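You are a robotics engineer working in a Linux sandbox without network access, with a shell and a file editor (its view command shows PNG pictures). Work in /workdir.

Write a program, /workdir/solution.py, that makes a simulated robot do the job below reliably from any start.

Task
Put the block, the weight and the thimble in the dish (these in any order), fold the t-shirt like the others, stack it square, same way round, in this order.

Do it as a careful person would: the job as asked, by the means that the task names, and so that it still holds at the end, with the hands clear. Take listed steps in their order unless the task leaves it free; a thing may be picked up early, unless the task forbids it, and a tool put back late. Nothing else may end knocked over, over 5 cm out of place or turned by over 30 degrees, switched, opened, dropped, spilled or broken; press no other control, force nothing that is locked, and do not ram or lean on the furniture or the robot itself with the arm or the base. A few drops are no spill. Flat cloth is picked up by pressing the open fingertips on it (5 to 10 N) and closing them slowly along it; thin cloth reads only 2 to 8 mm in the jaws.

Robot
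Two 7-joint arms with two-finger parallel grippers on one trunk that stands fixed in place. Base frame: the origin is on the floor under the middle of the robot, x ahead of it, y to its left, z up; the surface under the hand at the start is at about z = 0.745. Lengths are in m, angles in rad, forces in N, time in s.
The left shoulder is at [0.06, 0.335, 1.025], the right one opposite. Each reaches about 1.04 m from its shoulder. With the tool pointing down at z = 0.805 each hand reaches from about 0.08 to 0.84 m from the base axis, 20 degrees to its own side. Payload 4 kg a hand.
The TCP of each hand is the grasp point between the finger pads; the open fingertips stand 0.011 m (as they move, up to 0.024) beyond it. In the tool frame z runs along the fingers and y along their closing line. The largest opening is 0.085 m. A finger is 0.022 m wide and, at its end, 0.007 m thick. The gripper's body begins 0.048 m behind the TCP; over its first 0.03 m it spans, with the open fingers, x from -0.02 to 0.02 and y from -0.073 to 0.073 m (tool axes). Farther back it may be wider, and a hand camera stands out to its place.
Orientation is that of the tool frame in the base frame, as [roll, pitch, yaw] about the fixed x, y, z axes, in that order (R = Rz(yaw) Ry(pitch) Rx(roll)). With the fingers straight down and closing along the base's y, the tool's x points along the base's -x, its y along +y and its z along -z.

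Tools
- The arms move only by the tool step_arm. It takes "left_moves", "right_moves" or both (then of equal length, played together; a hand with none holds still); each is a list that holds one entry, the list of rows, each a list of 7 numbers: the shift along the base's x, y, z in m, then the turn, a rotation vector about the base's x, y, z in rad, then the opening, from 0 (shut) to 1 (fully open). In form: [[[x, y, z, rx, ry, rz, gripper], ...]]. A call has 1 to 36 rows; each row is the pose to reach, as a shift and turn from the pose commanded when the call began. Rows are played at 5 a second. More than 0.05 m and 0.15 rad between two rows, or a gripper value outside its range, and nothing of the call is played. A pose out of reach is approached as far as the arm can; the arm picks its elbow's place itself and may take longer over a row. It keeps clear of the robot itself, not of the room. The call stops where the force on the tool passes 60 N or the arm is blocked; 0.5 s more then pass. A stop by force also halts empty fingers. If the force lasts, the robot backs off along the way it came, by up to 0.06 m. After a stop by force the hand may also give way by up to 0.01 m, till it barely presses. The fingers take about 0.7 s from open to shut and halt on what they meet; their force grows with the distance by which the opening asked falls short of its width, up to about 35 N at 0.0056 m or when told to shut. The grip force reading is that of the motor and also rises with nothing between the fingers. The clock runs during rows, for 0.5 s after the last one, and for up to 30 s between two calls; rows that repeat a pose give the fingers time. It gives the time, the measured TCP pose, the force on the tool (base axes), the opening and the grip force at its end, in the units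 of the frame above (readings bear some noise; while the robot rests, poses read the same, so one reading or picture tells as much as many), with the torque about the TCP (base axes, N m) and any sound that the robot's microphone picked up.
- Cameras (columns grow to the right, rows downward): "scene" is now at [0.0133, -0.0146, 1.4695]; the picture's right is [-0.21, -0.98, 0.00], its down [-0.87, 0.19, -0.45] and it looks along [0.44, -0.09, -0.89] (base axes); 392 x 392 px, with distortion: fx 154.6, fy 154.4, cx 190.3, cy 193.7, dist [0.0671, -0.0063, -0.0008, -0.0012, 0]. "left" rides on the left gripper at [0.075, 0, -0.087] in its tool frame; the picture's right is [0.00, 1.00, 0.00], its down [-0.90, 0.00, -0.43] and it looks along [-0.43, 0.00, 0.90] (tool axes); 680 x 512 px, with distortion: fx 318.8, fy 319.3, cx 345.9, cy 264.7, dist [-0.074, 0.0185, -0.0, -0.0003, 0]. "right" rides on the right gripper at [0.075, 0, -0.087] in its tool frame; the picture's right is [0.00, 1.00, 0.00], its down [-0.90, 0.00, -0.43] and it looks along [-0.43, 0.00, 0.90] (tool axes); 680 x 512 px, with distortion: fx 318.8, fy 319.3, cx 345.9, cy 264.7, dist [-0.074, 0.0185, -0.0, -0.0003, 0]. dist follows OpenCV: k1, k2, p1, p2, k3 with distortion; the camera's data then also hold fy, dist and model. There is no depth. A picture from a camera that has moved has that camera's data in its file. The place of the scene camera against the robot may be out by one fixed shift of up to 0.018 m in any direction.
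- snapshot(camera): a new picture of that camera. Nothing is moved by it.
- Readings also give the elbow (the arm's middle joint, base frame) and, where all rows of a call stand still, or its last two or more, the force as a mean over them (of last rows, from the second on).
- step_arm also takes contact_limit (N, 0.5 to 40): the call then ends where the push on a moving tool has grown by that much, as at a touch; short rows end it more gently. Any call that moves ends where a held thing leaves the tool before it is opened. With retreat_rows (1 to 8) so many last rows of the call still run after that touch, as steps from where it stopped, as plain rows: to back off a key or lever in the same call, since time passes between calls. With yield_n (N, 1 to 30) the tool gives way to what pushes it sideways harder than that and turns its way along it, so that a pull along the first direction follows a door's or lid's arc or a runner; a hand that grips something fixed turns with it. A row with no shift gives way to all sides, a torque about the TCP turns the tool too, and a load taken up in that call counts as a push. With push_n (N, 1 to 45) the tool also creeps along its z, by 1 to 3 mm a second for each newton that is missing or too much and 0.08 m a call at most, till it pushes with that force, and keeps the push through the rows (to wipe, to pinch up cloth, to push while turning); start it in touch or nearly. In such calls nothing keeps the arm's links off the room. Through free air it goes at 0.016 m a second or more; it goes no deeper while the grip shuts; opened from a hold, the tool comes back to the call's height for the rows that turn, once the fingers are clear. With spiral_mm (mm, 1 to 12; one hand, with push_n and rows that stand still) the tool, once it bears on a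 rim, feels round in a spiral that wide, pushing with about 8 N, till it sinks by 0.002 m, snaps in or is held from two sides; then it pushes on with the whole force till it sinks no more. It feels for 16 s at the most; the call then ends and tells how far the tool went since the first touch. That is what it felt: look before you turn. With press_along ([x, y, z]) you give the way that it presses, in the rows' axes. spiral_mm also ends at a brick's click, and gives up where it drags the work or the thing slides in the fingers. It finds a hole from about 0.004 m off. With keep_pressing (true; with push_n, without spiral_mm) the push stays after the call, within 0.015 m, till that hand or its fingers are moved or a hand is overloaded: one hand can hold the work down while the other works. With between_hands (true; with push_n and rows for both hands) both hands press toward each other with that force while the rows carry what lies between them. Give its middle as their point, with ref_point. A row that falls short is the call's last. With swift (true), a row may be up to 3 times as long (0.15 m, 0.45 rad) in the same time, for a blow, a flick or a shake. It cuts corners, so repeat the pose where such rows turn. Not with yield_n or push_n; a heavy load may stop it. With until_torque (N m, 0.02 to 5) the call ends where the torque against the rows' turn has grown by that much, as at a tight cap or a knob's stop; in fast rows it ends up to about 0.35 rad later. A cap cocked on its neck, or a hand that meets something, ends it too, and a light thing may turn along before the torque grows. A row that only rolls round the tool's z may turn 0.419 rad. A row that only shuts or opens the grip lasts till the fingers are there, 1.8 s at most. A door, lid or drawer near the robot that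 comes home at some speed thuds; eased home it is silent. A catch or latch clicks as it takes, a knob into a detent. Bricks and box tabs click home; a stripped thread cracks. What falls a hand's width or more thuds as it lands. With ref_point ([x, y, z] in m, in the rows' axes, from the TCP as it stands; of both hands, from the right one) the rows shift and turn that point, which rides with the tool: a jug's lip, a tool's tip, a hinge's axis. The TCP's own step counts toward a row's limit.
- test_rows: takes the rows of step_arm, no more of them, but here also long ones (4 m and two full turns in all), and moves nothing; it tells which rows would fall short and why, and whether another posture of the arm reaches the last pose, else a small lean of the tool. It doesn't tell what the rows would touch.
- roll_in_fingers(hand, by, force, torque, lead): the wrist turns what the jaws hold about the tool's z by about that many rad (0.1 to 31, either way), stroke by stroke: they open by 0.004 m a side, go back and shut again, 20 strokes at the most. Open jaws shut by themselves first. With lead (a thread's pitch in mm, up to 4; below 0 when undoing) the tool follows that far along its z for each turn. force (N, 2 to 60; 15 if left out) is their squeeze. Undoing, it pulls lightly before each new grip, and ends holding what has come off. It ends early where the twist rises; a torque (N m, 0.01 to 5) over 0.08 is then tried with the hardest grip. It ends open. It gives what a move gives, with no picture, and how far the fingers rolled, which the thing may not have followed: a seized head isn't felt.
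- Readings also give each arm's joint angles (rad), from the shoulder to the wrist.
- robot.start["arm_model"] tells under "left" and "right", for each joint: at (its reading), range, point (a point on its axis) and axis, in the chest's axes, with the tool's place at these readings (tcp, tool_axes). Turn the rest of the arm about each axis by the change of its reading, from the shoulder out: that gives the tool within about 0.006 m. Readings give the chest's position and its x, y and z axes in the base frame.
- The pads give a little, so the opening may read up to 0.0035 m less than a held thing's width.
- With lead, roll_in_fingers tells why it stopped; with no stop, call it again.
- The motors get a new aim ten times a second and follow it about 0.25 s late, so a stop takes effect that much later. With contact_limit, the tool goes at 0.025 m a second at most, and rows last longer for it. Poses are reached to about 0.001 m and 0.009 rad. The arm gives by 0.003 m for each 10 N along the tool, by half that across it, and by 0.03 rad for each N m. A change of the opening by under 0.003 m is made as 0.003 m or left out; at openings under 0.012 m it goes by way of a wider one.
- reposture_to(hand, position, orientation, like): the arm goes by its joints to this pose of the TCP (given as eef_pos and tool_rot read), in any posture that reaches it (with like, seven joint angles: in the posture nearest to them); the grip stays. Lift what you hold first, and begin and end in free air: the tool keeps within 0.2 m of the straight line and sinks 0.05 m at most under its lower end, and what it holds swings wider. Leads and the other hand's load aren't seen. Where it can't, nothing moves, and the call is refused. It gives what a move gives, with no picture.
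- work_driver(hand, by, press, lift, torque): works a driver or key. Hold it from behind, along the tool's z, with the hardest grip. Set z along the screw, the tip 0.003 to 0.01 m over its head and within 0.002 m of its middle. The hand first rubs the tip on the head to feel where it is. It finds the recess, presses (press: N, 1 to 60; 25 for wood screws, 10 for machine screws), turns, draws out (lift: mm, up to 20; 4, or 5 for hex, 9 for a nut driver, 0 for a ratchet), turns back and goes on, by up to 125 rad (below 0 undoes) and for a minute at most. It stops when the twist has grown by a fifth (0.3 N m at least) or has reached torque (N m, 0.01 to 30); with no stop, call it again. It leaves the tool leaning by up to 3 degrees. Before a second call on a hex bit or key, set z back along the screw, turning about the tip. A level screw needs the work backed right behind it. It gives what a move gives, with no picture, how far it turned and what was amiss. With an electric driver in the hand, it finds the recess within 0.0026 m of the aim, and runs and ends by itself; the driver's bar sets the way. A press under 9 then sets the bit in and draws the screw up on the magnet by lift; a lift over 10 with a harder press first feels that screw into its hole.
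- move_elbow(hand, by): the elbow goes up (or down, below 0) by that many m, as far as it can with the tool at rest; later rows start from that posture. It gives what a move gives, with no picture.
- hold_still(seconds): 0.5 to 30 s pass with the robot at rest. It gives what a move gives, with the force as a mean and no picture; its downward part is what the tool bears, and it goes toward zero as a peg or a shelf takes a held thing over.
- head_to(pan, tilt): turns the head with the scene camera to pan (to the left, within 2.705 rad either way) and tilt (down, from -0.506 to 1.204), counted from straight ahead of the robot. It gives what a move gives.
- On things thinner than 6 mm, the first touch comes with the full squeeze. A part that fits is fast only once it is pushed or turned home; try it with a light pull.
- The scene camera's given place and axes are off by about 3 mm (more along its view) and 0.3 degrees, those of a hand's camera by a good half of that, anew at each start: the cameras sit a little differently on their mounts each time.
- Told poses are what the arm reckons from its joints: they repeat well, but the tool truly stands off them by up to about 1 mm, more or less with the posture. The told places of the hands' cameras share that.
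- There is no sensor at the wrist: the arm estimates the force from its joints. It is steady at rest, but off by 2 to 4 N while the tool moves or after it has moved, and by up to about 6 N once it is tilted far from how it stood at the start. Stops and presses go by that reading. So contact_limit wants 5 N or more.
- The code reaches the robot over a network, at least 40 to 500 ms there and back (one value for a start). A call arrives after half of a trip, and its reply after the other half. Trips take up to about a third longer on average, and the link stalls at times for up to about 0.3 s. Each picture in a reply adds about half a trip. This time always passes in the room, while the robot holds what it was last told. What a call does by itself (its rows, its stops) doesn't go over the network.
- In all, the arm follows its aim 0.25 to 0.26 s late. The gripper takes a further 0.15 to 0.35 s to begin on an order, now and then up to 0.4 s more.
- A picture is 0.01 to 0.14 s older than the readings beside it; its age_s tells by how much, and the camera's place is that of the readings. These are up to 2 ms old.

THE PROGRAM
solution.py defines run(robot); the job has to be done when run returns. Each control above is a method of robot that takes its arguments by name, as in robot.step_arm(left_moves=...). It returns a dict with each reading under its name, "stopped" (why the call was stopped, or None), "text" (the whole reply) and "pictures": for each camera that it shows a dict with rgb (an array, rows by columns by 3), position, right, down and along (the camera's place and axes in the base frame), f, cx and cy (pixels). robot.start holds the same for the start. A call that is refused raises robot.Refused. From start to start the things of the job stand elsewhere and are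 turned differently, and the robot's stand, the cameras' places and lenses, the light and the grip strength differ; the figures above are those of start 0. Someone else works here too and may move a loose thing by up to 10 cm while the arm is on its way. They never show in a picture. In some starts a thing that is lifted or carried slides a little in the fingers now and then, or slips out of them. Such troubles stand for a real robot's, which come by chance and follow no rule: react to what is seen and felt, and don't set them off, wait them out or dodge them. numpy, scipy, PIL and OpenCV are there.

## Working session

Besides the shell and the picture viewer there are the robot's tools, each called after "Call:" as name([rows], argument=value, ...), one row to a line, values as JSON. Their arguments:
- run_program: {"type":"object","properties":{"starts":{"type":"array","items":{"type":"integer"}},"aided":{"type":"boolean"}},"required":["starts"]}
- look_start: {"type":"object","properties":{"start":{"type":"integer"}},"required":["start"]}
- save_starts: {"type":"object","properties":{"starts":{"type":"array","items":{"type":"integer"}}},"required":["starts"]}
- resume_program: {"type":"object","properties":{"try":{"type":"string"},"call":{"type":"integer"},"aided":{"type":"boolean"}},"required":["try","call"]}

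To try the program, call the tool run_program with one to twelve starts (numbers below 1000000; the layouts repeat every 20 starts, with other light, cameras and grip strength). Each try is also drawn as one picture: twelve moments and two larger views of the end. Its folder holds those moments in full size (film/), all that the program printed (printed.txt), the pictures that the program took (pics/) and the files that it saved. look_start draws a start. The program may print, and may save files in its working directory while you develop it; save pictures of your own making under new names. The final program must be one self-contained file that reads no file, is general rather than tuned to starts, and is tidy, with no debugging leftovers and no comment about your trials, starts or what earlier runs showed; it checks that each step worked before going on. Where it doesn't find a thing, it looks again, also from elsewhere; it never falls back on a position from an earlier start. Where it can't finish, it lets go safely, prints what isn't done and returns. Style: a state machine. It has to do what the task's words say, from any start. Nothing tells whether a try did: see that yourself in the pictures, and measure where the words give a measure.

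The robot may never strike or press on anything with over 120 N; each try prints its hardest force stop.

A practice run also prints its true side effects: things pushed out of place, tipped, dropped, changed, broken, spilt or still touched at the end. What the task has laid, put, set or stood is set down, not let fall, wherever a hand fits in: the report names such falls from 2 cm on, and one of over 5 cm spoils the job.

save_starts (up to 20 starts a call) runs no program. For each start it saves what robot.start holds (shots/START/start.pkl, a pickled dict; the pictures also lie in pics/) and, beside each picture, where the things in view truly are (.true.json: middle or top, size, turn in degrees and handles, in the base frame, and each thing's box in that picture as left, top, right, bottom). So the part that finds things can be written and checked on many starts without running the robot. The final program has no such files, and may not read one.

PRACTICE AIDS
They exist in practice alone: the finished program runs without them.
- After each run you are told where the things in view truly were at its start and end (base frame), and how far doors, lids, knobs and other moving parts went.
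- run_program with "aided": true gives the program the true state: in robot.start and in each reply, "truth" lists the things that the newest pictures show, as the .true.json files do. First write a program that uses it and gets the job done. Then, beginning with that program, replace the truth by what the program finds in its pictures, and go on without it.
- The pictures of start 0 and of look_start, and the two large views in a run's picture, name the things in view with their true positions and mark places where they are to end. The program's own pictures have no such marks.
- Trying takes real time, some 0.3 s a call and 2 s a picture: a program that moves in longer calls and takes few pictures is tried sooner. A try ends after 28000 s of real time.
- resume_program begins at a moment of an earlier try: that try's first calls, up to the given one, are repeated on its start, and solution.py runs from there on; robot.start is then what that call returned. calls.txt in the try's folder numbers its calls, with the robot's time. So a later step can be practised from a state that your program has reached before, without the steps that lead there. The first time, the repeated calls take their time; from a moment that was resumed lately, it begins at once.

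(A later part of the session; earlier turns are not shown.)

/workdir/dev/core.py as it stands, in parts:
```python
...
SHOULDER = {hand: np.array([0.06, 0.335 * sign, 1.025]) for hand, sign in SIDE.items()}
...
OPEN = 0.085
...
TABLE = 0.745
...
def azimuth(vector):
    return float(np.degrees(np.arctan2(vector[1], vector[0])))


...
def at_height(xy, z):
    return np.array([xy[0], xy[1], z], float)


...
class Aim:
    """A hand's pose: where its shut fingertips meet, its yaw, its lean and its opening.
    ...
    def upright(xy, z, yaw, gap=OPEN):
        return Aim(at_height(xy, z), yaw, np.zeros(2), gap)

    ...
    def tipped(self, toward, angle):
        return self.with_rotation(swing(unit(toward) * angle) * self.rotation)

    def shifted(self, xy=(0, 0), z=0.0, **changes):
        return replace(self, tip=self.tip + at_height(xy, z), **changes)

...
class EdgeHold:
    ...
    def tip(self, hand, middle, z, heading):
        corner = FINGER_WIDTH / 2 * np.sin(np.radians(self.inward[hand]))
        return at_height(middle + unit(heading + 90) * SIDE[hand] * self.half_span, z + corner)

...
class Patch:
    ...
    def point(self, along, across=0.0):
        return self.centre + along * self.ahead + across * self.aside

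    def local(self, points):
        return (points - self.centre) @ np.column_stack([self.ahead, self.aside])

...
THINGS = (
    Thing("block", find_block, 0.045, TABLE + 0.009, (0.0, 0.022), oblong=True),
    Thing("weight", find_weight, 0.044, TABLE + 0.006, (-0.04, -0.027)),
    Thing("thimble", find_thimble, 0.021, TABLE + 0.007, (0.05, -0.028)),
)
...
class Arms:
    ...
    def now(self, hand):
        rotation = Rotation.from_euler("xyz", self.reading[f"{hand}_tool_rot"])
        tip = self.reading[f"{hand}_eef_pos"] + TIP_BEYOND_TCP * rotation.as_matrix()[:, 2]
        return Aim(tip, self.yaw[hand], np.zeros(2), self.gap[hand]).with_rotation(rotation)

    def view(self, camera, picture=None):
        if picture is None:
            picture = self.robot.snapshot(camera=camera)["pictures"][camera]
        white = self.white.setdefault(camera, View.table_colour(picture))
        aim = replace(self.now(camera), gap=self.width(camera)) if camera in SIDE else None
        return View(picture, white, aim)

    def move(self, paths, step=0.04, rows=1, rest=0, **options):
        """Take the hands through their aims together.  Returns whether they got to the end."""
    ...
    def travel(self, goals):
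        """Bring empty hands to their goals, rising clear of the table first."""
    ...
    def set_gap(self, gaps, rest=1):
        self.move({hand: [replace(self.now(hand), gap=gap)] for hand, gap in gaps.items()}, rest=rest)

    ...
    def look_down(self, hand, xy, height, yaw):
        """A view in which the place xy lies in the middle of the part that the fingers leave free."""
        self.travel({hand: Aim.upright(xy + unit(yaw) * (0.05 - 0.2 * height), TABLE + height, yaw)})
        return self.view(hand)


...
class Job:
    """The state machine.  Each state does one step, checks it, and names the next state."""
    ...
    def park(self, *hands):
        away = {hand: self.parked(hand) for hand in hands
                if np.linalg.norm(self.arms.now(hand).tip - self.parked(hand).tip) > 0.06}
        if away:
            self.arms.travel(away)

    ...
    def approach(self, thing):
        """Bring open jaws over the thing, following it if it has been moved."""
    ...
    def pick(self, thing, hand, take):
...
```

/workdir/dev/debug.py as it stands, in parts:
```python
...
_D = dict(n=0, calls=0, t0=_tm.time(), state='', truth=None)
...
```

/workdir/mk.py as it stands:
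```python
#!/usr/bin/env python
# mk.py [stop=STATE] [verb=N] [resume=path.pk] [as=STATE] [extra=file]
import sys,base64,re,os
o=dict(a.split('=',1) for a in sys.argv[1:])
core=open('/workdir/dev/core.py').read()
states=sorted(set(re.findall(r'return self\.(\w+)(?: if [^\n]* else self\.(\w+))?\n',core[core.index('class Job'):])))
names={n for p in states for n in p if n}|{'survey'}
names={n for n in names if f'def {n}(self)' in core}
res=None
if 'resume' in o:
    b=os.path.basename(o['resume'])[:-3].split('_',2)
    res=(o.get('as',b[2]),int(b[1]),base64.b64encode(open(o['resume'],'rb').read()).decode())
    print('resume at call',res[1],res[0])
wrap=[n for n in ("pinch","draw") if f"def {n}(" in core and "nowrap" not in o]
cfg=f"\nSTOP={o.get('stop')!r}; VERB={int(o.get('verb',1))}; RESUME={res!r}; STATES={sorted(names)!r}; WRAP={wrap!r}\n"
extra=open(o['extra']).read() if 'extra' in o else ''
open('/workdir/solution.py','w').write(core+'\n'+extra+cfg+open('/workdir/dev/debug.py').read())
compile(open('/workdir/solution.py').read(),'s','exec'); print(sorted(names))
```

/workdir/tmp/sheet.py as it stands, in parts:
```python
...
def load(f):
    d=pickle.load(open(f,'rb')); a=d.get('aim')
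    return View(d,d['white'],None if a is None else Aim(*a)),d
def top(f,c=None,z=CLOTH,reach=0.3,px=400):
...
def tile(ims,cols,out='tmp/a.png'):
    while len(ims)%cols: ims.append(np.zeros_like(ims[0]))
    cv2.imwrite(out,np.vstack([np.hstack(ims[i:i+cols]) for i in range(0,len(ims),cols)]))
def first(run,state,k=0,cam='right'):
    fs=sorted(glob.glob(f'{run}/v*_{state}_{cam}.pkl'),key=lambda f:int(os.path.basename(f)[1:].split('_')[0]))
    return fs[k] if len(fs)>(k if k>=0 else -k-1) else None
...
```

View /workdir/tmp/a.png

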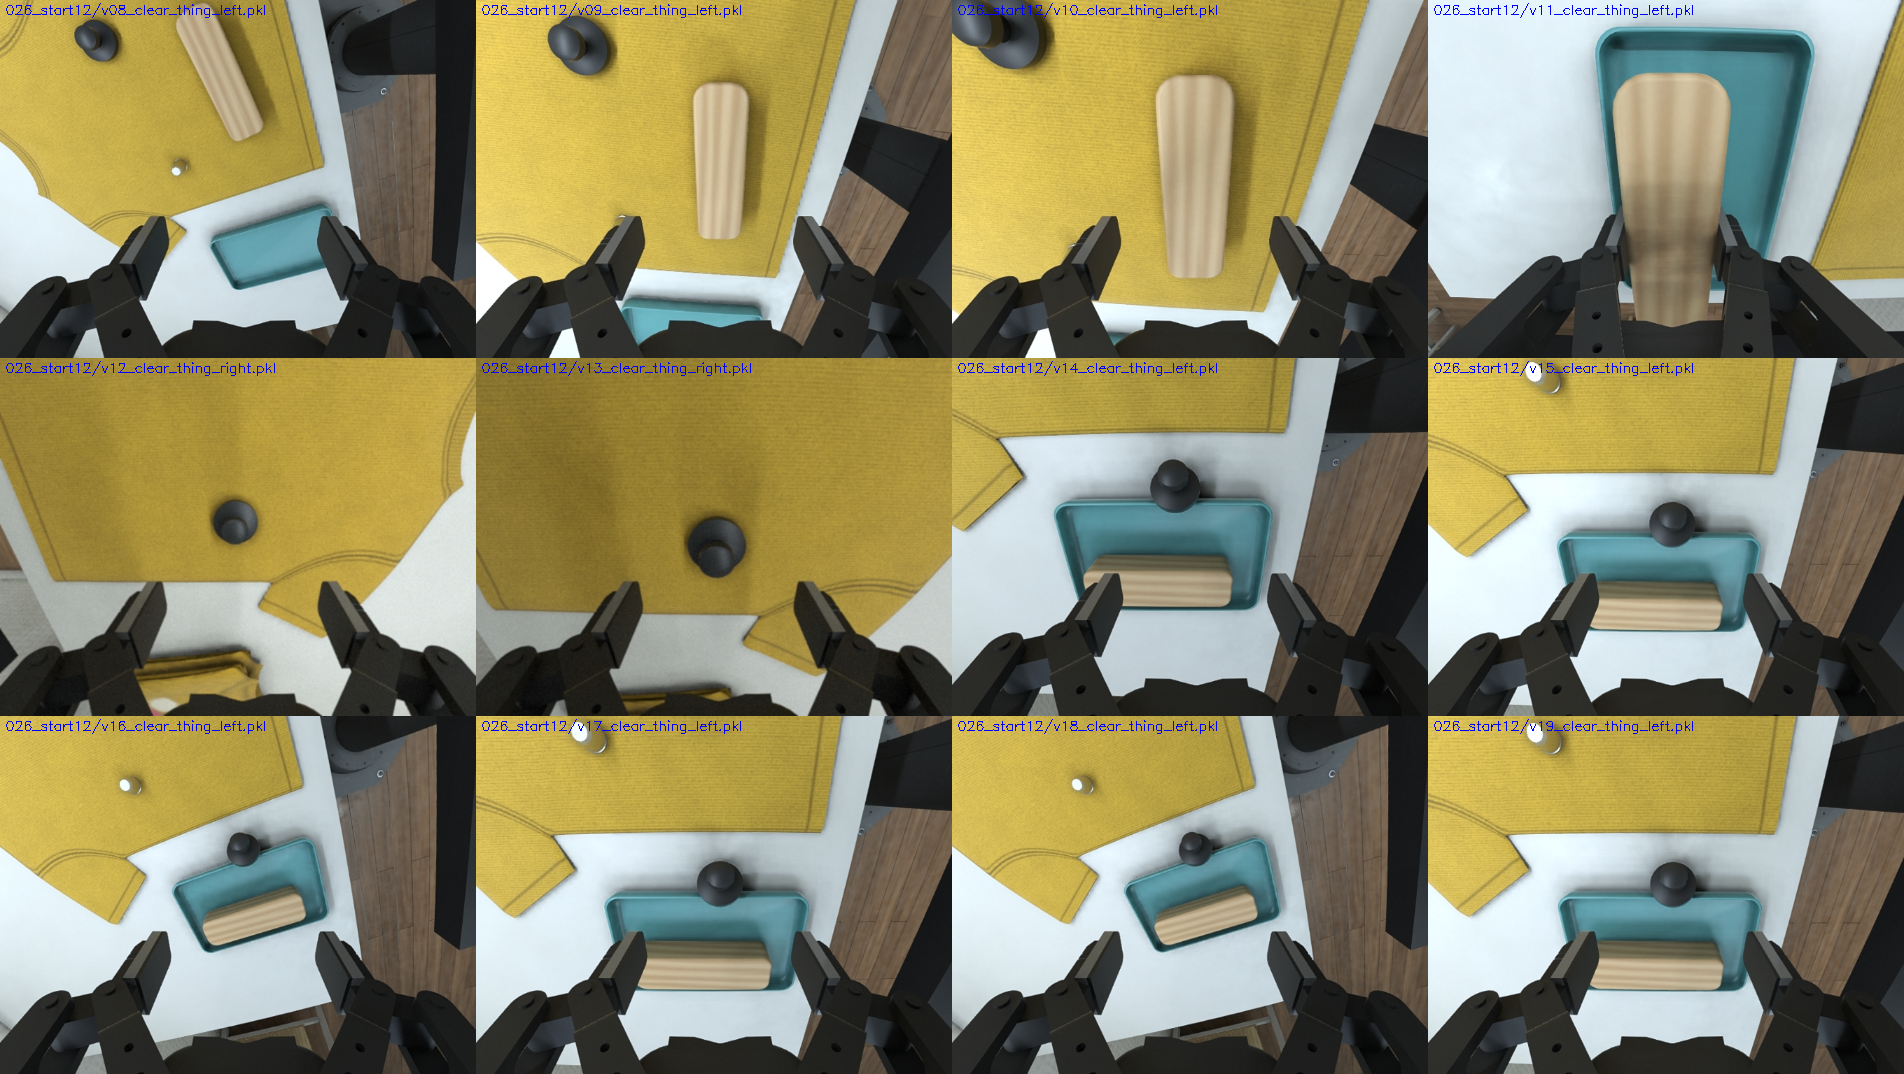

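```bash
cd /workdir; cat > dev/x4.py <<'EOF'
import random
def _tt(name):
    return next((o for o in _D['truth'] if o['name']==name),None)
_clear=Job.clear_thing
def _exp(self):
    arms=self.arms
    _clear(self)
    for thing,al in zip(THINGS[1:],(-0.05,0.05)):
        hand,take,leave=self.approach(thing); self.pick(thing,hand,take)
        ac=random.choice([-0.03,-0.05,-0.06,-0.07,-0.08,-0.095,-0.11,-0.11,-0.17]) if thing.name=='weight' else random.choice([-0.03,-0.062,-0.08,-0.095,-0.11,-0.11,-0.12,-0.18])
        tilt=random.choice([0,0,35,55]) 
        spot=self.dish.point(al,ac)
        g=replace(leave,tip=at_height(spot,leave.tip[2]+0.04)).tipped(azimuth(spot-SHOULDER[hand][:2]),tilt)
        arms.move({hand:[arms.now(hand).shifted(z=0.045),g]},rest=1); arms.set_gap({hand:0.07},rest=3)
        self.park('right')
        _D['state']='drop'+thing.name
        arms.look_down('left',spot,0.2,70); t=_tt(thing.name)
        print('\n',thing.name,ac,tilt,t and (self.dish.local(np.array(t['centre'][:2])),t['centre'][2],t['tilt']),end='')
        if t is None: continue
        yaw=random.choice([30,60,90,120,150])
        for z in (0.1,0.05):
            arms.travel({'left':Aim.upright(t['centre'][:2],TABLE+0.007+z,yaw,min(OPEN,thing.width+0.04))}); arms.view('left')
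    return None
Job.clear_thing=_exp
EOF
./mk.py extra=dev/x4.py verb=0
```

```text
['check_dish', 'check_stack', 'clear_thing', 'fold_half', 'fold_left', 'fold_right', 'shift_shirt', 'stack', 'survey', 'turn_packet']
```

Call:
run_program(starts=[20,22,23,24,25,26,28,29,31,32,33,35], aided=true)

```text
start 20: the program ran to its end; ended at 78 s after 49 calls; force stops 0; side effects: weight was let fall 4 cm into its place; thimble was let fall 3 cm into its place; picture: runs/029_start20/film.png
truly, at the start (base frame, m): block middle [0.377, -0.117, 0.766], turned -87.0 degrees; dish top [0.397, 0.173, 0.749], turned -90.0 degrees; weight middle [0.507, -0.207, 0.765], turned 90.0 degrees; thimble middle [0.487, -0.025, 0.761], turned 93.0 degrees; yellow t-shirt middle [0.518, -0.117, 0.747], its own corners (two of the hem, then the upper outer ends) [[0.287, -0.283, 0.747], [0.287, 0.05, 0.747], [0.633, 0.136, 0.748], [0.633, -0.369, 0.748]], the middle of its top edge [0.721, -0.117, 0.747], 100% lying open; dish middle [0.397, 0.173, 0.755], turned -90.0 degrees; folded yellow t-shirt middle [0.424, -0.479, 0.776], turned -98.0 degrees; folded yellow t-shirt middle [0.434, -0.482, 0.755], turned -100.0 degrees
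truly, at the end (base frame, m): block middle [0.393, 0.192, 0.766], turned 180.0 degrees; dish top [0.397, 0.173, 0.749], turned -90.0 degrees; weight middle [0.433, -0.068, 0.765], turned 91.0 degrees; thimble middle [0.474, 0.096, 0.757], turned 103.0 degrees; yellow t-shirt middle [0.518, -0.117, 0.747], its own corners (two of the hem, then the upper outer ends) [[0.287, -0.283, 0.747], [0.286, 0.05, 0.747], [0.633, 0.136, 0.748], [0.633, -0.369, 0.748]], the middle of its top edge [0.721, -0.117, 0.747], 100% lying open; dish middle [0.397, 0.173, 0.755], turned -90.0 degrees; folded yellow t-shirt middle [0.424, -0.479, 0.776], turned -98.0 degrees; folded yellow t-shirt middle [0.434, -0.482, 0.755], turned -100.0 degrees

 weight -0.08 0 (array([ 0.035, -0.238]), 0.765, 0)
 thimble -0.08 0 (array([ 0.076, -0.074]), 0.757, 0)end c49 real=127

start 22: the program ran to its end; ended at 98 s after 62 calls; force stops 0; side effects: weight was let fall 2 cm into its place; thimble was let fall 3 cm into its place; picture: runs/029_start22/film.png
truly, at the start (base frame, m): block middle [0.327, -0.067, 0.766], turned -87.0 degrees; dish top [0.347, 0.223, 0.749], turned -90.0 degrees; weight middle [0.457, -0.157, 0.765], turned 90.0 degrees; thimble middle [0.438, 0.023, 0.761], turned 101.0 degrees; yellow t-shirt middle [0.468, -0.067, 0.747], its own corners (two of the hem, then the upper outer ends) [[0.237, -0.234, 0.747], [0.237, 0.099, 0.747], [0.583, 0.185, 0.748], [0.583, -0.319, 0.748]], the middle of its top edge [0.671, -0.067, 0.747], 100% lying open; dish middle [0.347, 0.223, 0.755], turned -90.0 degrees; folded yellow t-shirt middle [0.36, -0.462, 0.776], turned -93.0 degrees; folded yellow t-shirt middle [0.37, -0.461, 0.755],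 turned -95.0 degrees
truly, at the end (base frame, m): block middle [0.341, 0.245, 0.766], turned 180.0 degrees; dish top [0.347, 0.223, 0.749], turned -90.0 degrees; weight middle [0.295, 0.128, 0.763], turned 90.0 degrees; thimble middle [0.417, 0.118, 0.757], turned 101.0 degrees; yellow t-shirt middle [0.468, -0.067, 0.747], its own corners (two of the hem, then the upper outer ends) [[0.237, -0.233, 0.747], [0.237, 0.1, 0.747], [0.583, 0.186, 0.748], [0.583, -0.32, 0.747]], the middle of its top edge [0.671, -0.067, 0.747], 100% lying open; dish middle [0.347, 0.223, 0.755], turned -90.0 degrees; folded yellow t-shirt middle [0.36, -0.462, 0.776], turned -93.0 degrees; folded yellow t-shirt middle [0.37, -0.461, 0.755], turned -95.0 degrees
clear_thing: the dish is not under the hand

 weight -0.095 0 (array([-0.051, -0.095]), 0.763, 0)
 thimble -0.11 0 (array([ 0.071, -0.105]), 0.757, 0)end c62 real=163

start 23: the program ran to its end; ended at 78 s after 49 calls; force stops 0; side effects: weight was let fall 4 cm into its place; thimble was let fall 3 cm into its place; picture: runs/029_start23/film.png
truly, at the start (base frame, m): block middle [0.327, -0.117, 0.766], turned -87.0 degrees; dish top [0.347, 0.173, 0.749], turned -90.0 degrees; weight middle [0.449, -0.206, 0.765], turned 87.0 degrees; thimble middle [0.437, -0.027, 0.761], turned 90.0 degrees; yellow t-shirt middle [0.468, -0.117, 0.747], its own corners (two of the hem, then the upper outer ends) [[0.237, -0.283, 0.747], [0.237, 0.05, 0.747], [0.583, 0.136, 0.748], [0.583, -0.369, 0.748]], the middle of its top edge [0.671, -0.117, 0.747], 100% lying open; dish middle [0.347, 0.173, 0.755], turned -90.0 degrees; folded yellow t-shirt middle [0.428, -0.522, 0.776], turned -64.0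 degrees; folded yellow t-shirt middle [0.435, -0.517, 0.755], turned -66.0 degrees
truly, at the end (base frame, m): block middle [0.341, 0.195, 0.766], turned -180.0 degrees; dish top [0.347, 0.173, 0.749], turned -90.0 degrees; weight middle [0.296, 0.142, 0.767], turned 85.0 degrees; thimble middle [0.396, -0.008, 0.761], turned 90.0 degrees; yellow t-shirt middle [0.468, -0.117, 0.747], its own corners (two of the hem, then the upper outer ends) [[0.237, -0.283, 0.747], [0.237, 0.05, 0.747], [0.583, 0.136, 0.748], [0.583, -0.369, 0.748]], the middle of its top edge [0.671, -0.117, 0.747], 100% lying open; dish middle [0.347, 0.173, 0.755], turned -90.0 degrees; folded yellow t-shirt middle [0.428, -0.522, 0.776], turned -64.0 degrees; folded yellow t-shirt middle [0.435, -0.517, 0.755], turned -66.0 degrees

 weight -0.03 35 (array([-0.05 , -0.031]), 0.767, 0)
 thimble -0.18 0 (array([ 0.05 , -0.181]), 0.761, 0)end c49 real=123

start 24: the program ran to its end; ended at 87 s after 51 calls; force stops 0; side effects: weight was let fall 4 cm into its place; picture: runs/029_start24/film.png
truly, at the start (base frame, m): block middle [0.477, -0.067, 0.766], turned -87.0 degrees; dish top [0.497, 0.223, 0.749], turned -90.0 degrees; weight middle [0.602, -0.155, 0.765], turned 89.0 degrees; thimble middle [0.586, 0.024, 0.761], turned 91.0 degrees; yellow t-shirt middle [0.618, -0.067, 0.747], its own corners (two of the hem, then the upper outer ends) [[0.387, -0.234, 0.747], [0.387, 0.099, 0.747], [0.733, 0.185, 0.748], [0.733, -0.319, 0.748]], the middle of its top edge [0.821, -0.067, 0.747], 100% lying open; dish middle [0.497, 0.223, 0.755], turned -90.0 degrees; folded yellow t-shirt middle [0.504, -0.412, 0.776], turned -81.0 degrees; folded yellow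 t-shirt middle [0.516, -0.401, 0.755], turned -84.0 degrees
truly, at the end (base frame, m): block middle [0.503, 0.243, 0.766], turned 0.0 degrees; dish top [0.497, 0.223, 0.749], turned -90.0 degrees; weight middle [0.464, 0.193, 0.767], turned 89.0 degrees; thimble middle [0.524, 0.186, 0.758], turned 120.0 degrees; yellow t-shirt middle [0.618, -0.067, 0.747], its own corners (two of the hem, then the upper outer ends) [[0.387, -0.234, 0.747], [0.387, 0.099, 0.747], [0.733, 0.185, 0.748], [0.733, -0.319, 0.748]], the middle of its top edge [0.821, -0.067, 0.747], 100% lying open; dish middle [0.497, 0.223, 0.755], turned -90.0 degrees; folded yellow t-shirt middle [0.504, -0.412, 0.776], turned -81.0 degrees; folded yellow t-shirt middle [0.516, -0.401, 0.755], turned -84.0 degrees

 weight -0.03 0 (array([-0.037, -0.028]), 0.767, 0)
 thimble -0.03 35 (array([ 0.023, -0.035]), 0.758, 97)end c51 real=133

start 25: the program ran to its end; ended at 90 s after 49 calls; force stops 0; side effects: weight was let fall 4 cm into its place; thimble was let fall 3 cm into its place; picture: runs/029_start25/film.png
truly, at the start (base frame, m): block middle [0.427, -0.067, 0.766], turned -87.0 degrees; dish top [0.447, 0.223, 0.749], turned -90.0 degrees; weight middle [0.557, -0.157, 0.765], turned 90.0 degrees; thimble middle [0.537, 0.023, 0.761], turned 90.0 degrees; yellow t-shirt middle [0.568, -0.067, 0.747], its own corners (two of the hem, then the upper outer ends) [[0.337, -0.234, 0.747], [0.337, 0.099, 0.747], [0.683, 0.185, 0.748], [0.683, -0.319, 0.748]], the middle of its top edge [0.771, -0.067, 0.747], 100% lying open; dish middle [0.447, 0.223, 0.755], turned -90.0 degrees; folded yellow t-shirt middle [0.489, -0.449, 0.776], turned -65.0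 degrees; folded yellow t-shirt middle [0.496, -0.443, 0.755], turned -68.0 degrees
truly, at the end (base frame, m): block middle [0.454, 0.243, 0.766], turned 0.0 degrees; dish top [0.447, 0.223, 0.749], turned -90.0 degrees; weight middle [0.399, 0.192, 0.767], turned 91.0 degrees; thimble middle [0.572, 0.098, 0.755], turned -175.0 degrees; yellow t-shirt middle [0.568, -0.067, 0.747], its own corners (two of the hem, then the upper outer ends) [[0.337, -0.234, 0.747], [0.337, 0.1, 0.747], [0.683, 0.185, 0.748], [0.683, -0.319, 0.748]], the middle of its top edge [0.771, -0.067, 0.747], 100% lying open; dish middle [0.447, 0.223, 0.755], turned -90.0 degrees; folded yellow t-shirt middle [0.489, -0.449, 0.776], turned -65.0 degrees; folded yellow t-shirt middle [0.496, -0.443, 0.755], turned -68.0 degrees

 weight -0.03 0 (array([-0.048, -0.029]), 0.767, 0)
 thimble -0.062 35 (array([ 0.125, -0.123]), 0.755, 105)end c49 real=139

start 26: the program ran to its end; ended at 81 s after 49 calls; force stops 0; side effects: thimble was let fall 4 cm into its place; picture: runs/029_start26/film.png
truly, at the start (base frame, m): block middle [0.332, -0.068, 0.766], turned -91.0 degrees; dish top [0.347, 0.223, 0.749], turned -90.0 degrees; weight middle [0.457, -0.157, 0.765], turned 90.0 degrees; thimble middle [0.437, 0.023, 0.761], turned 90.0 degrees; yellow t-shirt middle [0.468, -0.067, 0.747], its own corners (two of the hem, then the upper outer ends) [[0.237, -0.233, 0.747], [0.236, 0.1, 0.747], [0.583, 0.186, 0.748], [0.583, -0.319, 0.748]], the middle of its top edge [0.671, -0.067, 0.747], 100% lying open; dish middle [0.347, 0.223, 0.755], turned -90.0 degrees; folded yellow t-shirt middle [0.34, -0.43, 0.776], turned -91.0 degrees; folded yellow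 t-shirt middle [0.35, -0.428, 0.755], turned -94.0 degrees
truly, at the end (base frame, m): block middle [0.339, 0.243, 0.766], turned 180.0 degrees; dish top [0.347, 0.223, 0.749], turned -90.0 degrees; weight middle [0.296, 0.159, 0.783], turned 90.0 degrees; thimble middle [0.396, 0.11, 0.757], turned 91.0 degrees; yellow t-shirt middle [0.468, -0.067, 0.747], its own corners (two of the hem, then the upper outer ends) [[0.237, -0.233, 0.747], [0.237, 0.1, 0.747], [0.583, 0.186, 0.748], [0.583, -0.319, 0.748]], the middle of its top edge [0.671, -0.067, 0.747], 100% lying open; dish middle [0.347, 0.223, 0.755], turned -90.0 degrees; folded yellow t-shirt middle [0.34, -0.43, 0.776], turned -91.0 degrees; folded yellow t-shirt middle [0.35, -0.428, 0.755], turned -94.0 degrees

 weight -0.06 0 (array([-0.05 , -0.063]), 0.783, 0)
 thimble -0.11 0 (array([ 0.05 , -0.112]), 0.757, 0)end c49 real=122

start 28: the program ran to its end; ended at 109 s after 52 calls; force stops 0; side effects: weight was let fall 4 cm into its place; thimble was let fall 4 cm into its place; picture: runs/029_start28/film.png
truly, at the start (base frame, m): block middle [0.427, -0.217, 0.766], turned -87.0 degrees; dish top [0.447, 0.073, 0.749], turned -90.0 degrees; weight middle [0.549, -0.308, 0.765], turned 91.0 degrees; thimble middle [0.537, -0.127, 0.761], turned 90.0 degrees; yellow t-shirt middle [0.568, -0.217, 0.747], its own corners (two of the hem, then the upper outer ends) [[0.337, -0.384, 0.747], [0.337, -0.051, 0.747], [0.683, 0.035, 0.748], [0.683, -0.469, 0.748]], the middle of its top edge [0.771, -0.217, 0.747], 100% lying open; folded yellow t-shirt middle [0.458, -0.605, 0.776], turned -84.0 degrees; folded yellow t-shirt middle [0.47, -0.596, 0.755], turned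 -86.0 degrees; dish middle [0.447, 0.073, 0.755], turned -90.0 degrees
truly, at the end (base frame, m): block middle [0.442, 0.094, 0.766], turned 180.0 degrees; dish top [0.447, 0.073, 0.749], turned -90.0 degrees; weight middle [0.397, -0.024, 0.763], turned 93.0 degrees; thimble middle [0.503, -0.034, 0.757], turned -175.0 degrees; yellow t-shirt middle [0.568, -0.217, 0.747], its own corners (two of the hem, then the upper outer ends) [[0.337, -0.384, 0.747], [0.337, -0.051, 0.747], [0.683, 0.035, 0.748], [0.683, -0.469, 0.748]], the middle of its top edge [0.771, -0.217, 0.747], 100% lying open; dish middle [0.447, 0.073, 0.755], turned -90.0 degrees; folded yellow t-shirt middle [0.458, -0.605, 0.776], turned -84.0 degrees; folded yellow t-shirt middle [0.47, -0.596, 0.755], turned -86.0 degrees

 weight -0.095 0 (array([-0.049, -0.096]), 0.763, 0)
 thimble -0.12 55 (array([ 0.057, -0.106]), 0.757, 180)end c52 real=150

start 29: the program ran to its end; ended at 86 s after 49 calls; force stops 0; side effects: weight was let fall 3 cm into its place; picture: runs/029_start29/film.png
truly, at the start (base frame, m): block middle [0.377, -0.067, 0.766], turned -87.0 degrees; dish top [0.397, 0.223, 0.749], turned -90.0 degrees; weight middle [0.507, -0.157, 0.765], turned 90.0 degrees; thimble middle [0.487, 0.023, 0.761], turned 90.0 degrees; yellow t-shirt middle [0.518, -0.067, 0.747], its own corners (two of the hem, then the upper outer ends) [[0.287, -0.234, 0.747], [0.287, 0.099, 0.747], [0.633, 0.185, 0.748], [0.633, -0.319, 0.748]], the middle of its top edge [0.721, -0.067, 0.747], 100% lying open; dish middle [0.397, 0.223, 0.755], turned -90.0 degrees; folded yellow t-shirt middle [0.469, -0.442, 0.776], turned -92.0 degrees; folded yellow t-shirt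 middle [0.479, -0.441, 0.755], turned -94.0 degrees
truly, at the end (base frame, m): block middle [0.391, 0.244, 0.766], turned -180.0 degrees; dish top [0.397, 0.223, 0.749], turned -90.0 degrees; weight middle [0.343, 0.127, 0.763], turned 89.0 degrees; thimble middle [0.513, 0.101, 0.754], turned 163.0 degrees; yellow t-shirt middle [0.518, -0.067, 0.747], its own corners (two of the hem, then the upper outer ends) [[0.287, -0.234, 0.747], [0.287, 0.1, 0.747], [0.632, 0.185, 0.747], [0.633, -0.319, 0.748]], the middle of its top edge [0.721, -0.067, 0.747], 100% lying open; dish middle [0.397, 0.223, 0.755], turned -90.0 degrees; folded yellow t-shirt middle [0.469, -0.442, 0.776], turned -92.0 degrees; folded yellow t-shirt middle [0.479, -0.441, 0.755], turned -94.0 degrees

 weight -0.095 0 (array([-0.053, -0.095]), 0.763, 0)
 thimble -0.062 55 (array([ 0.117, -0.121]), 0.754, 101)end c49 real=138

start 31: the program ran to its end; ended at 96 s after 49 calls; force stops 0; side effects: weight was let fall 4 cm into its place; thimble was let fall 4 cm into its place; picture: runs/029_start31/film.png
truly, at the start (base frame, m): block middle [0.377, -0.067, 0.766], turned -87.0 degrees; dish top [0.397, 0.223, 0.749], turned -90.0 degrees; weight middle [0.507, -0.157, 0.765], turned 90.0 degrees; thimble middle [0.487, 0.023, 0.761], turned 90.0 degrees; yellow t-shirt middle [0.518, -0.067, 0.747], its own corners (two of the hem, then the upper outer ends) [[0.287, -0.233, 0.747], [0.286, 0.1, 0.747], [0.633, 0.186, 0.748], [0.633, -0.319, 0.748]], the middle of its top edge [0.721, -0.067, 0.747], 100% lying open; dish middle [0.397, 0.223, 0.755], turned -90.0 degrees; folded yellow t-shirt middle [0.466, -0.462, 0.776], turned -92.0 degrees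; folded yellow t-shirt middle [0.476, -0.461, 0.755], turned -94.0 degrees
truly, at the end (base frame, m): block middle [0.403, 0.246, 0.766], turned 0.0 degrees; dish top [0.397, 0.223, 0.749], turned -90.0 degrees; weight middle [0.352, 0.082, 0.765], turned 82.0 degrees; thimble middle [0.46, 0.068, 0.756], turned -103.0 degrees; yellow t-shirt middle [0.518, -0.067, 0.747], its own corners (two of the hem, then the upper outer ends) [[0.287, -0.233, 0.747], [0.288, 0.1, 0.748], [0.633, 0.186, 0.748], [0.633, -0.319, 0.748]], the middle of its top edge [0.721, -0.067, 0.747], 100% lying open; dish middle [0.397, 0.223, 0.755], turned -90.0 degrees; folded yellow t-shirt middle [0.466, -0.462, 0.776], turned -92.0 degrees; folded yellow t-shirt middle [0.476, -0.461, 0.755], turned -94.0 degrees

 weight -0.11 35 (array([-0.047, -0.143]), 0.765, 2)
 thimble -0.12 55 (array([ 0.061, -0.157]), 0.756, 99)end c49 real=134

start 32: the program ran to its end; ended at 109 s after 51 calls; force stops 0; side effects: weight was let fall 4 cm into its place; thimble was let fall 5 cm into its place; picture: runs/029_start32/film.png
truly, at the start (base frame, m): block middle [0.477, -0.067, 0.766], turned -87.0 degrees; dish top [0.497, 0.223, 0.749], turned -90.0 degrees; weight middle [0.607, -0.157, 0.765], turned 90.0 degrees; thimble middle [0.587, 0.023, 0.761], turned 90.0 degrees; yellow t-shirt middle [0.618, -0.067, 0.747], its own corners (two of the hem, then the upper outer ends) [[0.387, -0.233, 0.747], [0.386, 0.1, 0.747], [0.733, 0.186, 0.748], [0.733, -0.319, 0.748]], the middle of its top edge [0.821, -0.067, 0.747], 100% lying open; dish middle [0.497, 0.223, 0.755], turned -90.0 degrees; folded yellow t-shirt middle [0.537, -0.447, 0.776],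 turned -80.0 degrees; folded yellow t-shirt middle [0.548, -0.435, 0.755], turned -83.0 degrees
truly, at the end (base frame, m): block middle [0.501, 0.244, 0.766], turned 0.0 degrees; dish top [0.497, 0.223, 0.749], turned -90.0 degrees; weight middle [0.573, -0.095, 0.765], turned 90.0 degrees; thimble middle [0.572, 0.138, 0.754], turned 175.0 degrees; yellow t-shirt middle [0.618, -0.067, 0.747], its own corners (two of the hem, then the upper outer ends) [[0.387, -0.233, 0.747], [0.386, 0.1, 0.747], [0.733, 0.186, 0.748], [0.733, -0.319, 0.748]], the middle of its top edge [0.821, -0.067, 0.747], 100% lying open; dish middle [0.497, 0.223, 0.755], turned -90.0 degrees; folded yellow t-shirt middle [0.537, -0.447, 0.776], turned -80.0 degrees; folded yellow t-shirt middle [0.548, -0.435, 0.755], turned -83.0 degrees

 weight -0.11 55 (array([ 0.076, -0.317]), 0.765, 0)
 thimble -0.11 0 (array([ 0.075, -0.084]), 0.754, 97)end c51 real=152

start 33: the program ran to its end; ended at 73 s after 49 calls; force stops 0; side effects: weight was let fall 4 cm into its place; thimble was let fall 4 cm into its place; picture: runs/029_start33/film.png
truly, at the start (base frame, m): block middle [0.377, -0.067, 0.766], turned -87.0 degrees; dish top [0.397, 0.223, 0.749], turned -90.0 degrees; weight middle [0.507, -0.157, 0.765], turned 90.0 degrees; thimble middle [0.487, 0.023, 0.761], turned 90.0 degrees; yellow t-shirt middle [0.518, -0.067, 0.747], its own corners (two of the hem, then the upper outer ends) [[0.287, -0.233, 0.747], [0.286, 0.1, 0.747], [0.633, 0.186, 0.748], [0.633, -0.319, 0.748]], the middle of its top edge [0.721, -0.067, 0.747], 100% lying open; dish middle [0.397, 0.223, 0.755], turned -90.0 degrees; folded yellow t-shirt middle [0.402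, -0.447, 0.776], turned -89.0 degrees; folded yellow t-shirt middle [0.412, -0.443, 0.755], turned -92.0 degrees
truly, at the end (base frame, m): block middle [0.404, 0.244, 0.766], turned 0.0 degrees; dish top [0.397, 0.223, 0.749], turned -90.0 degrees; weight middle [0.362, 0.099, 0.763], turned -28.0 degrees; thimble middle [0.441, 0.07, 0.756], turned -141.0 degrees; yellow t-shirt middle [0.518, -0.067, 0.747], its own corners (two of the hem, then the upper outer ends) [[0.287, -0.233, 0.747], [0.289, 0.1, 0.747], [0.633, 0.186, 0.748], [0.633, -0.319, 0.748]], the middle of its top edge [0.721, -0.067, 0.747], 100% lying open; dish middle [0.397, 0.223, 0.755], turned -90.0 degrees; folded yellow t-shirt middle [0.402, -0.447, 0.776], turned -89.0 degrees; folded yellow t-shirt middle [0.412, -0.443, 0.755], turned -92.0 degrees

 weight -0.08 35 (array([-0.035, -0.123]), 0.763, 112)
 thimble -0.11 55 (array([ 0.044, -0.152]), 0.756, 100)end c49 real=125

start 35: the program ran to its end; ended at 85 s after 49 calls; force stops 0; side effects: weight was let fall 2 cm into its place; picture: runs/029_start35/film.png
truly, at the start (base frame, m): block middle [0.378, -0.116, 0.766], turned -90.0 degrees; dish top [0.397, 0.173, 0.749], turned -90.0 degrees; weight middle [0.5, -0.209, 0.765], turned 91.0 degrees; thimble middle [0.487, -0.027, 0.761], turned 90.0 degrees; yellow t-shirt middle [0.518, -0.117, 0.747], its own corners (two of the hem, then the upper outer ends) [[0.287, -0.283, 0.747], [0.287, 0.05, 0.747], [0.633, 0.136, 0.748], [0.633, -0.369, 0.748]], the middle of its top edge [0.721, -0.117, 0.747], 100% lying open; dish middle [0.397, 0.173, 0.755], turned -90.0 degrees; folded yellow t-shirt middle [0.421, -0.509, 0.776], turned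 -83.0 degrees; folded yellow t-shirt middle [0.433, -0.499, 0.755], turned -85.0 degrees
truly, at the end (base frame, m): block middle [0.391, 0.195, 0.766], turned 180.0 degrees; dish top [0.397, 0.173, 0.749], turned -90.0 degrees; weight middle [0.343, 0.002, 0.765], turned 90.0 degrees; thimble middle [0.458, 0.057, 0.758], turned -83.0 degrees; yellow t-shirt middle [0.518, -0.117, 0.747], its own corners (two of the hem, then the upper outer ends) [[0.287, -0.283, 0.747], [0.287, 0.05, 0.748], [0.633, 0.136, 0.748], [0.633, -0.369, 0.748]], the middle of its top edge [0.721, -0.117, 0.747], 100% lying open; dish middle [0.397, 0.173, 0.755], turned -90.0 degrees; folded yellow t-shirt middle [0.421, -0.509, 0.776], turned -83.0 degrees; folded yellow t-shirt middle [0.433, -0.499, 0.755], turned -85.0 degrees

 weight -0.17 0 (array([-0.053, -0.171]), 0.765, 0)
 thimble -0.08 55 (array([ 0.062, -0.116]), 0.758, 169)end c49 real=133
```

```bash
cd /workdir; cat > tmp/drops.py <<'EOF'
import sys; sys.path.insert(0,'/workdir/tmp')
from sheet import *
name=sys.argv[1]; ims=[]
for run in sorted(glob.glob('runs/029_*')):
    for k in range(3):
        f=first(run,'drop'+name,k,'left')
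        v,d=load(f); t=next(o for o in d['truth'] if o['name']==name)
        im=top(f,np.array(t['centre'][:2]),t['centre'][2],0.04 if name=='thimble' else 0.06,200); im[:20]=255
        cv2.putText(im,f"{run[14:]} k{k} tilt{t['tilt']}",(5,14),0,0.42,(255,0,0)); ims.append(im)
tile(ims,9)
EOF
python tmp/drops.py thimble
```

```text
(no output)
```

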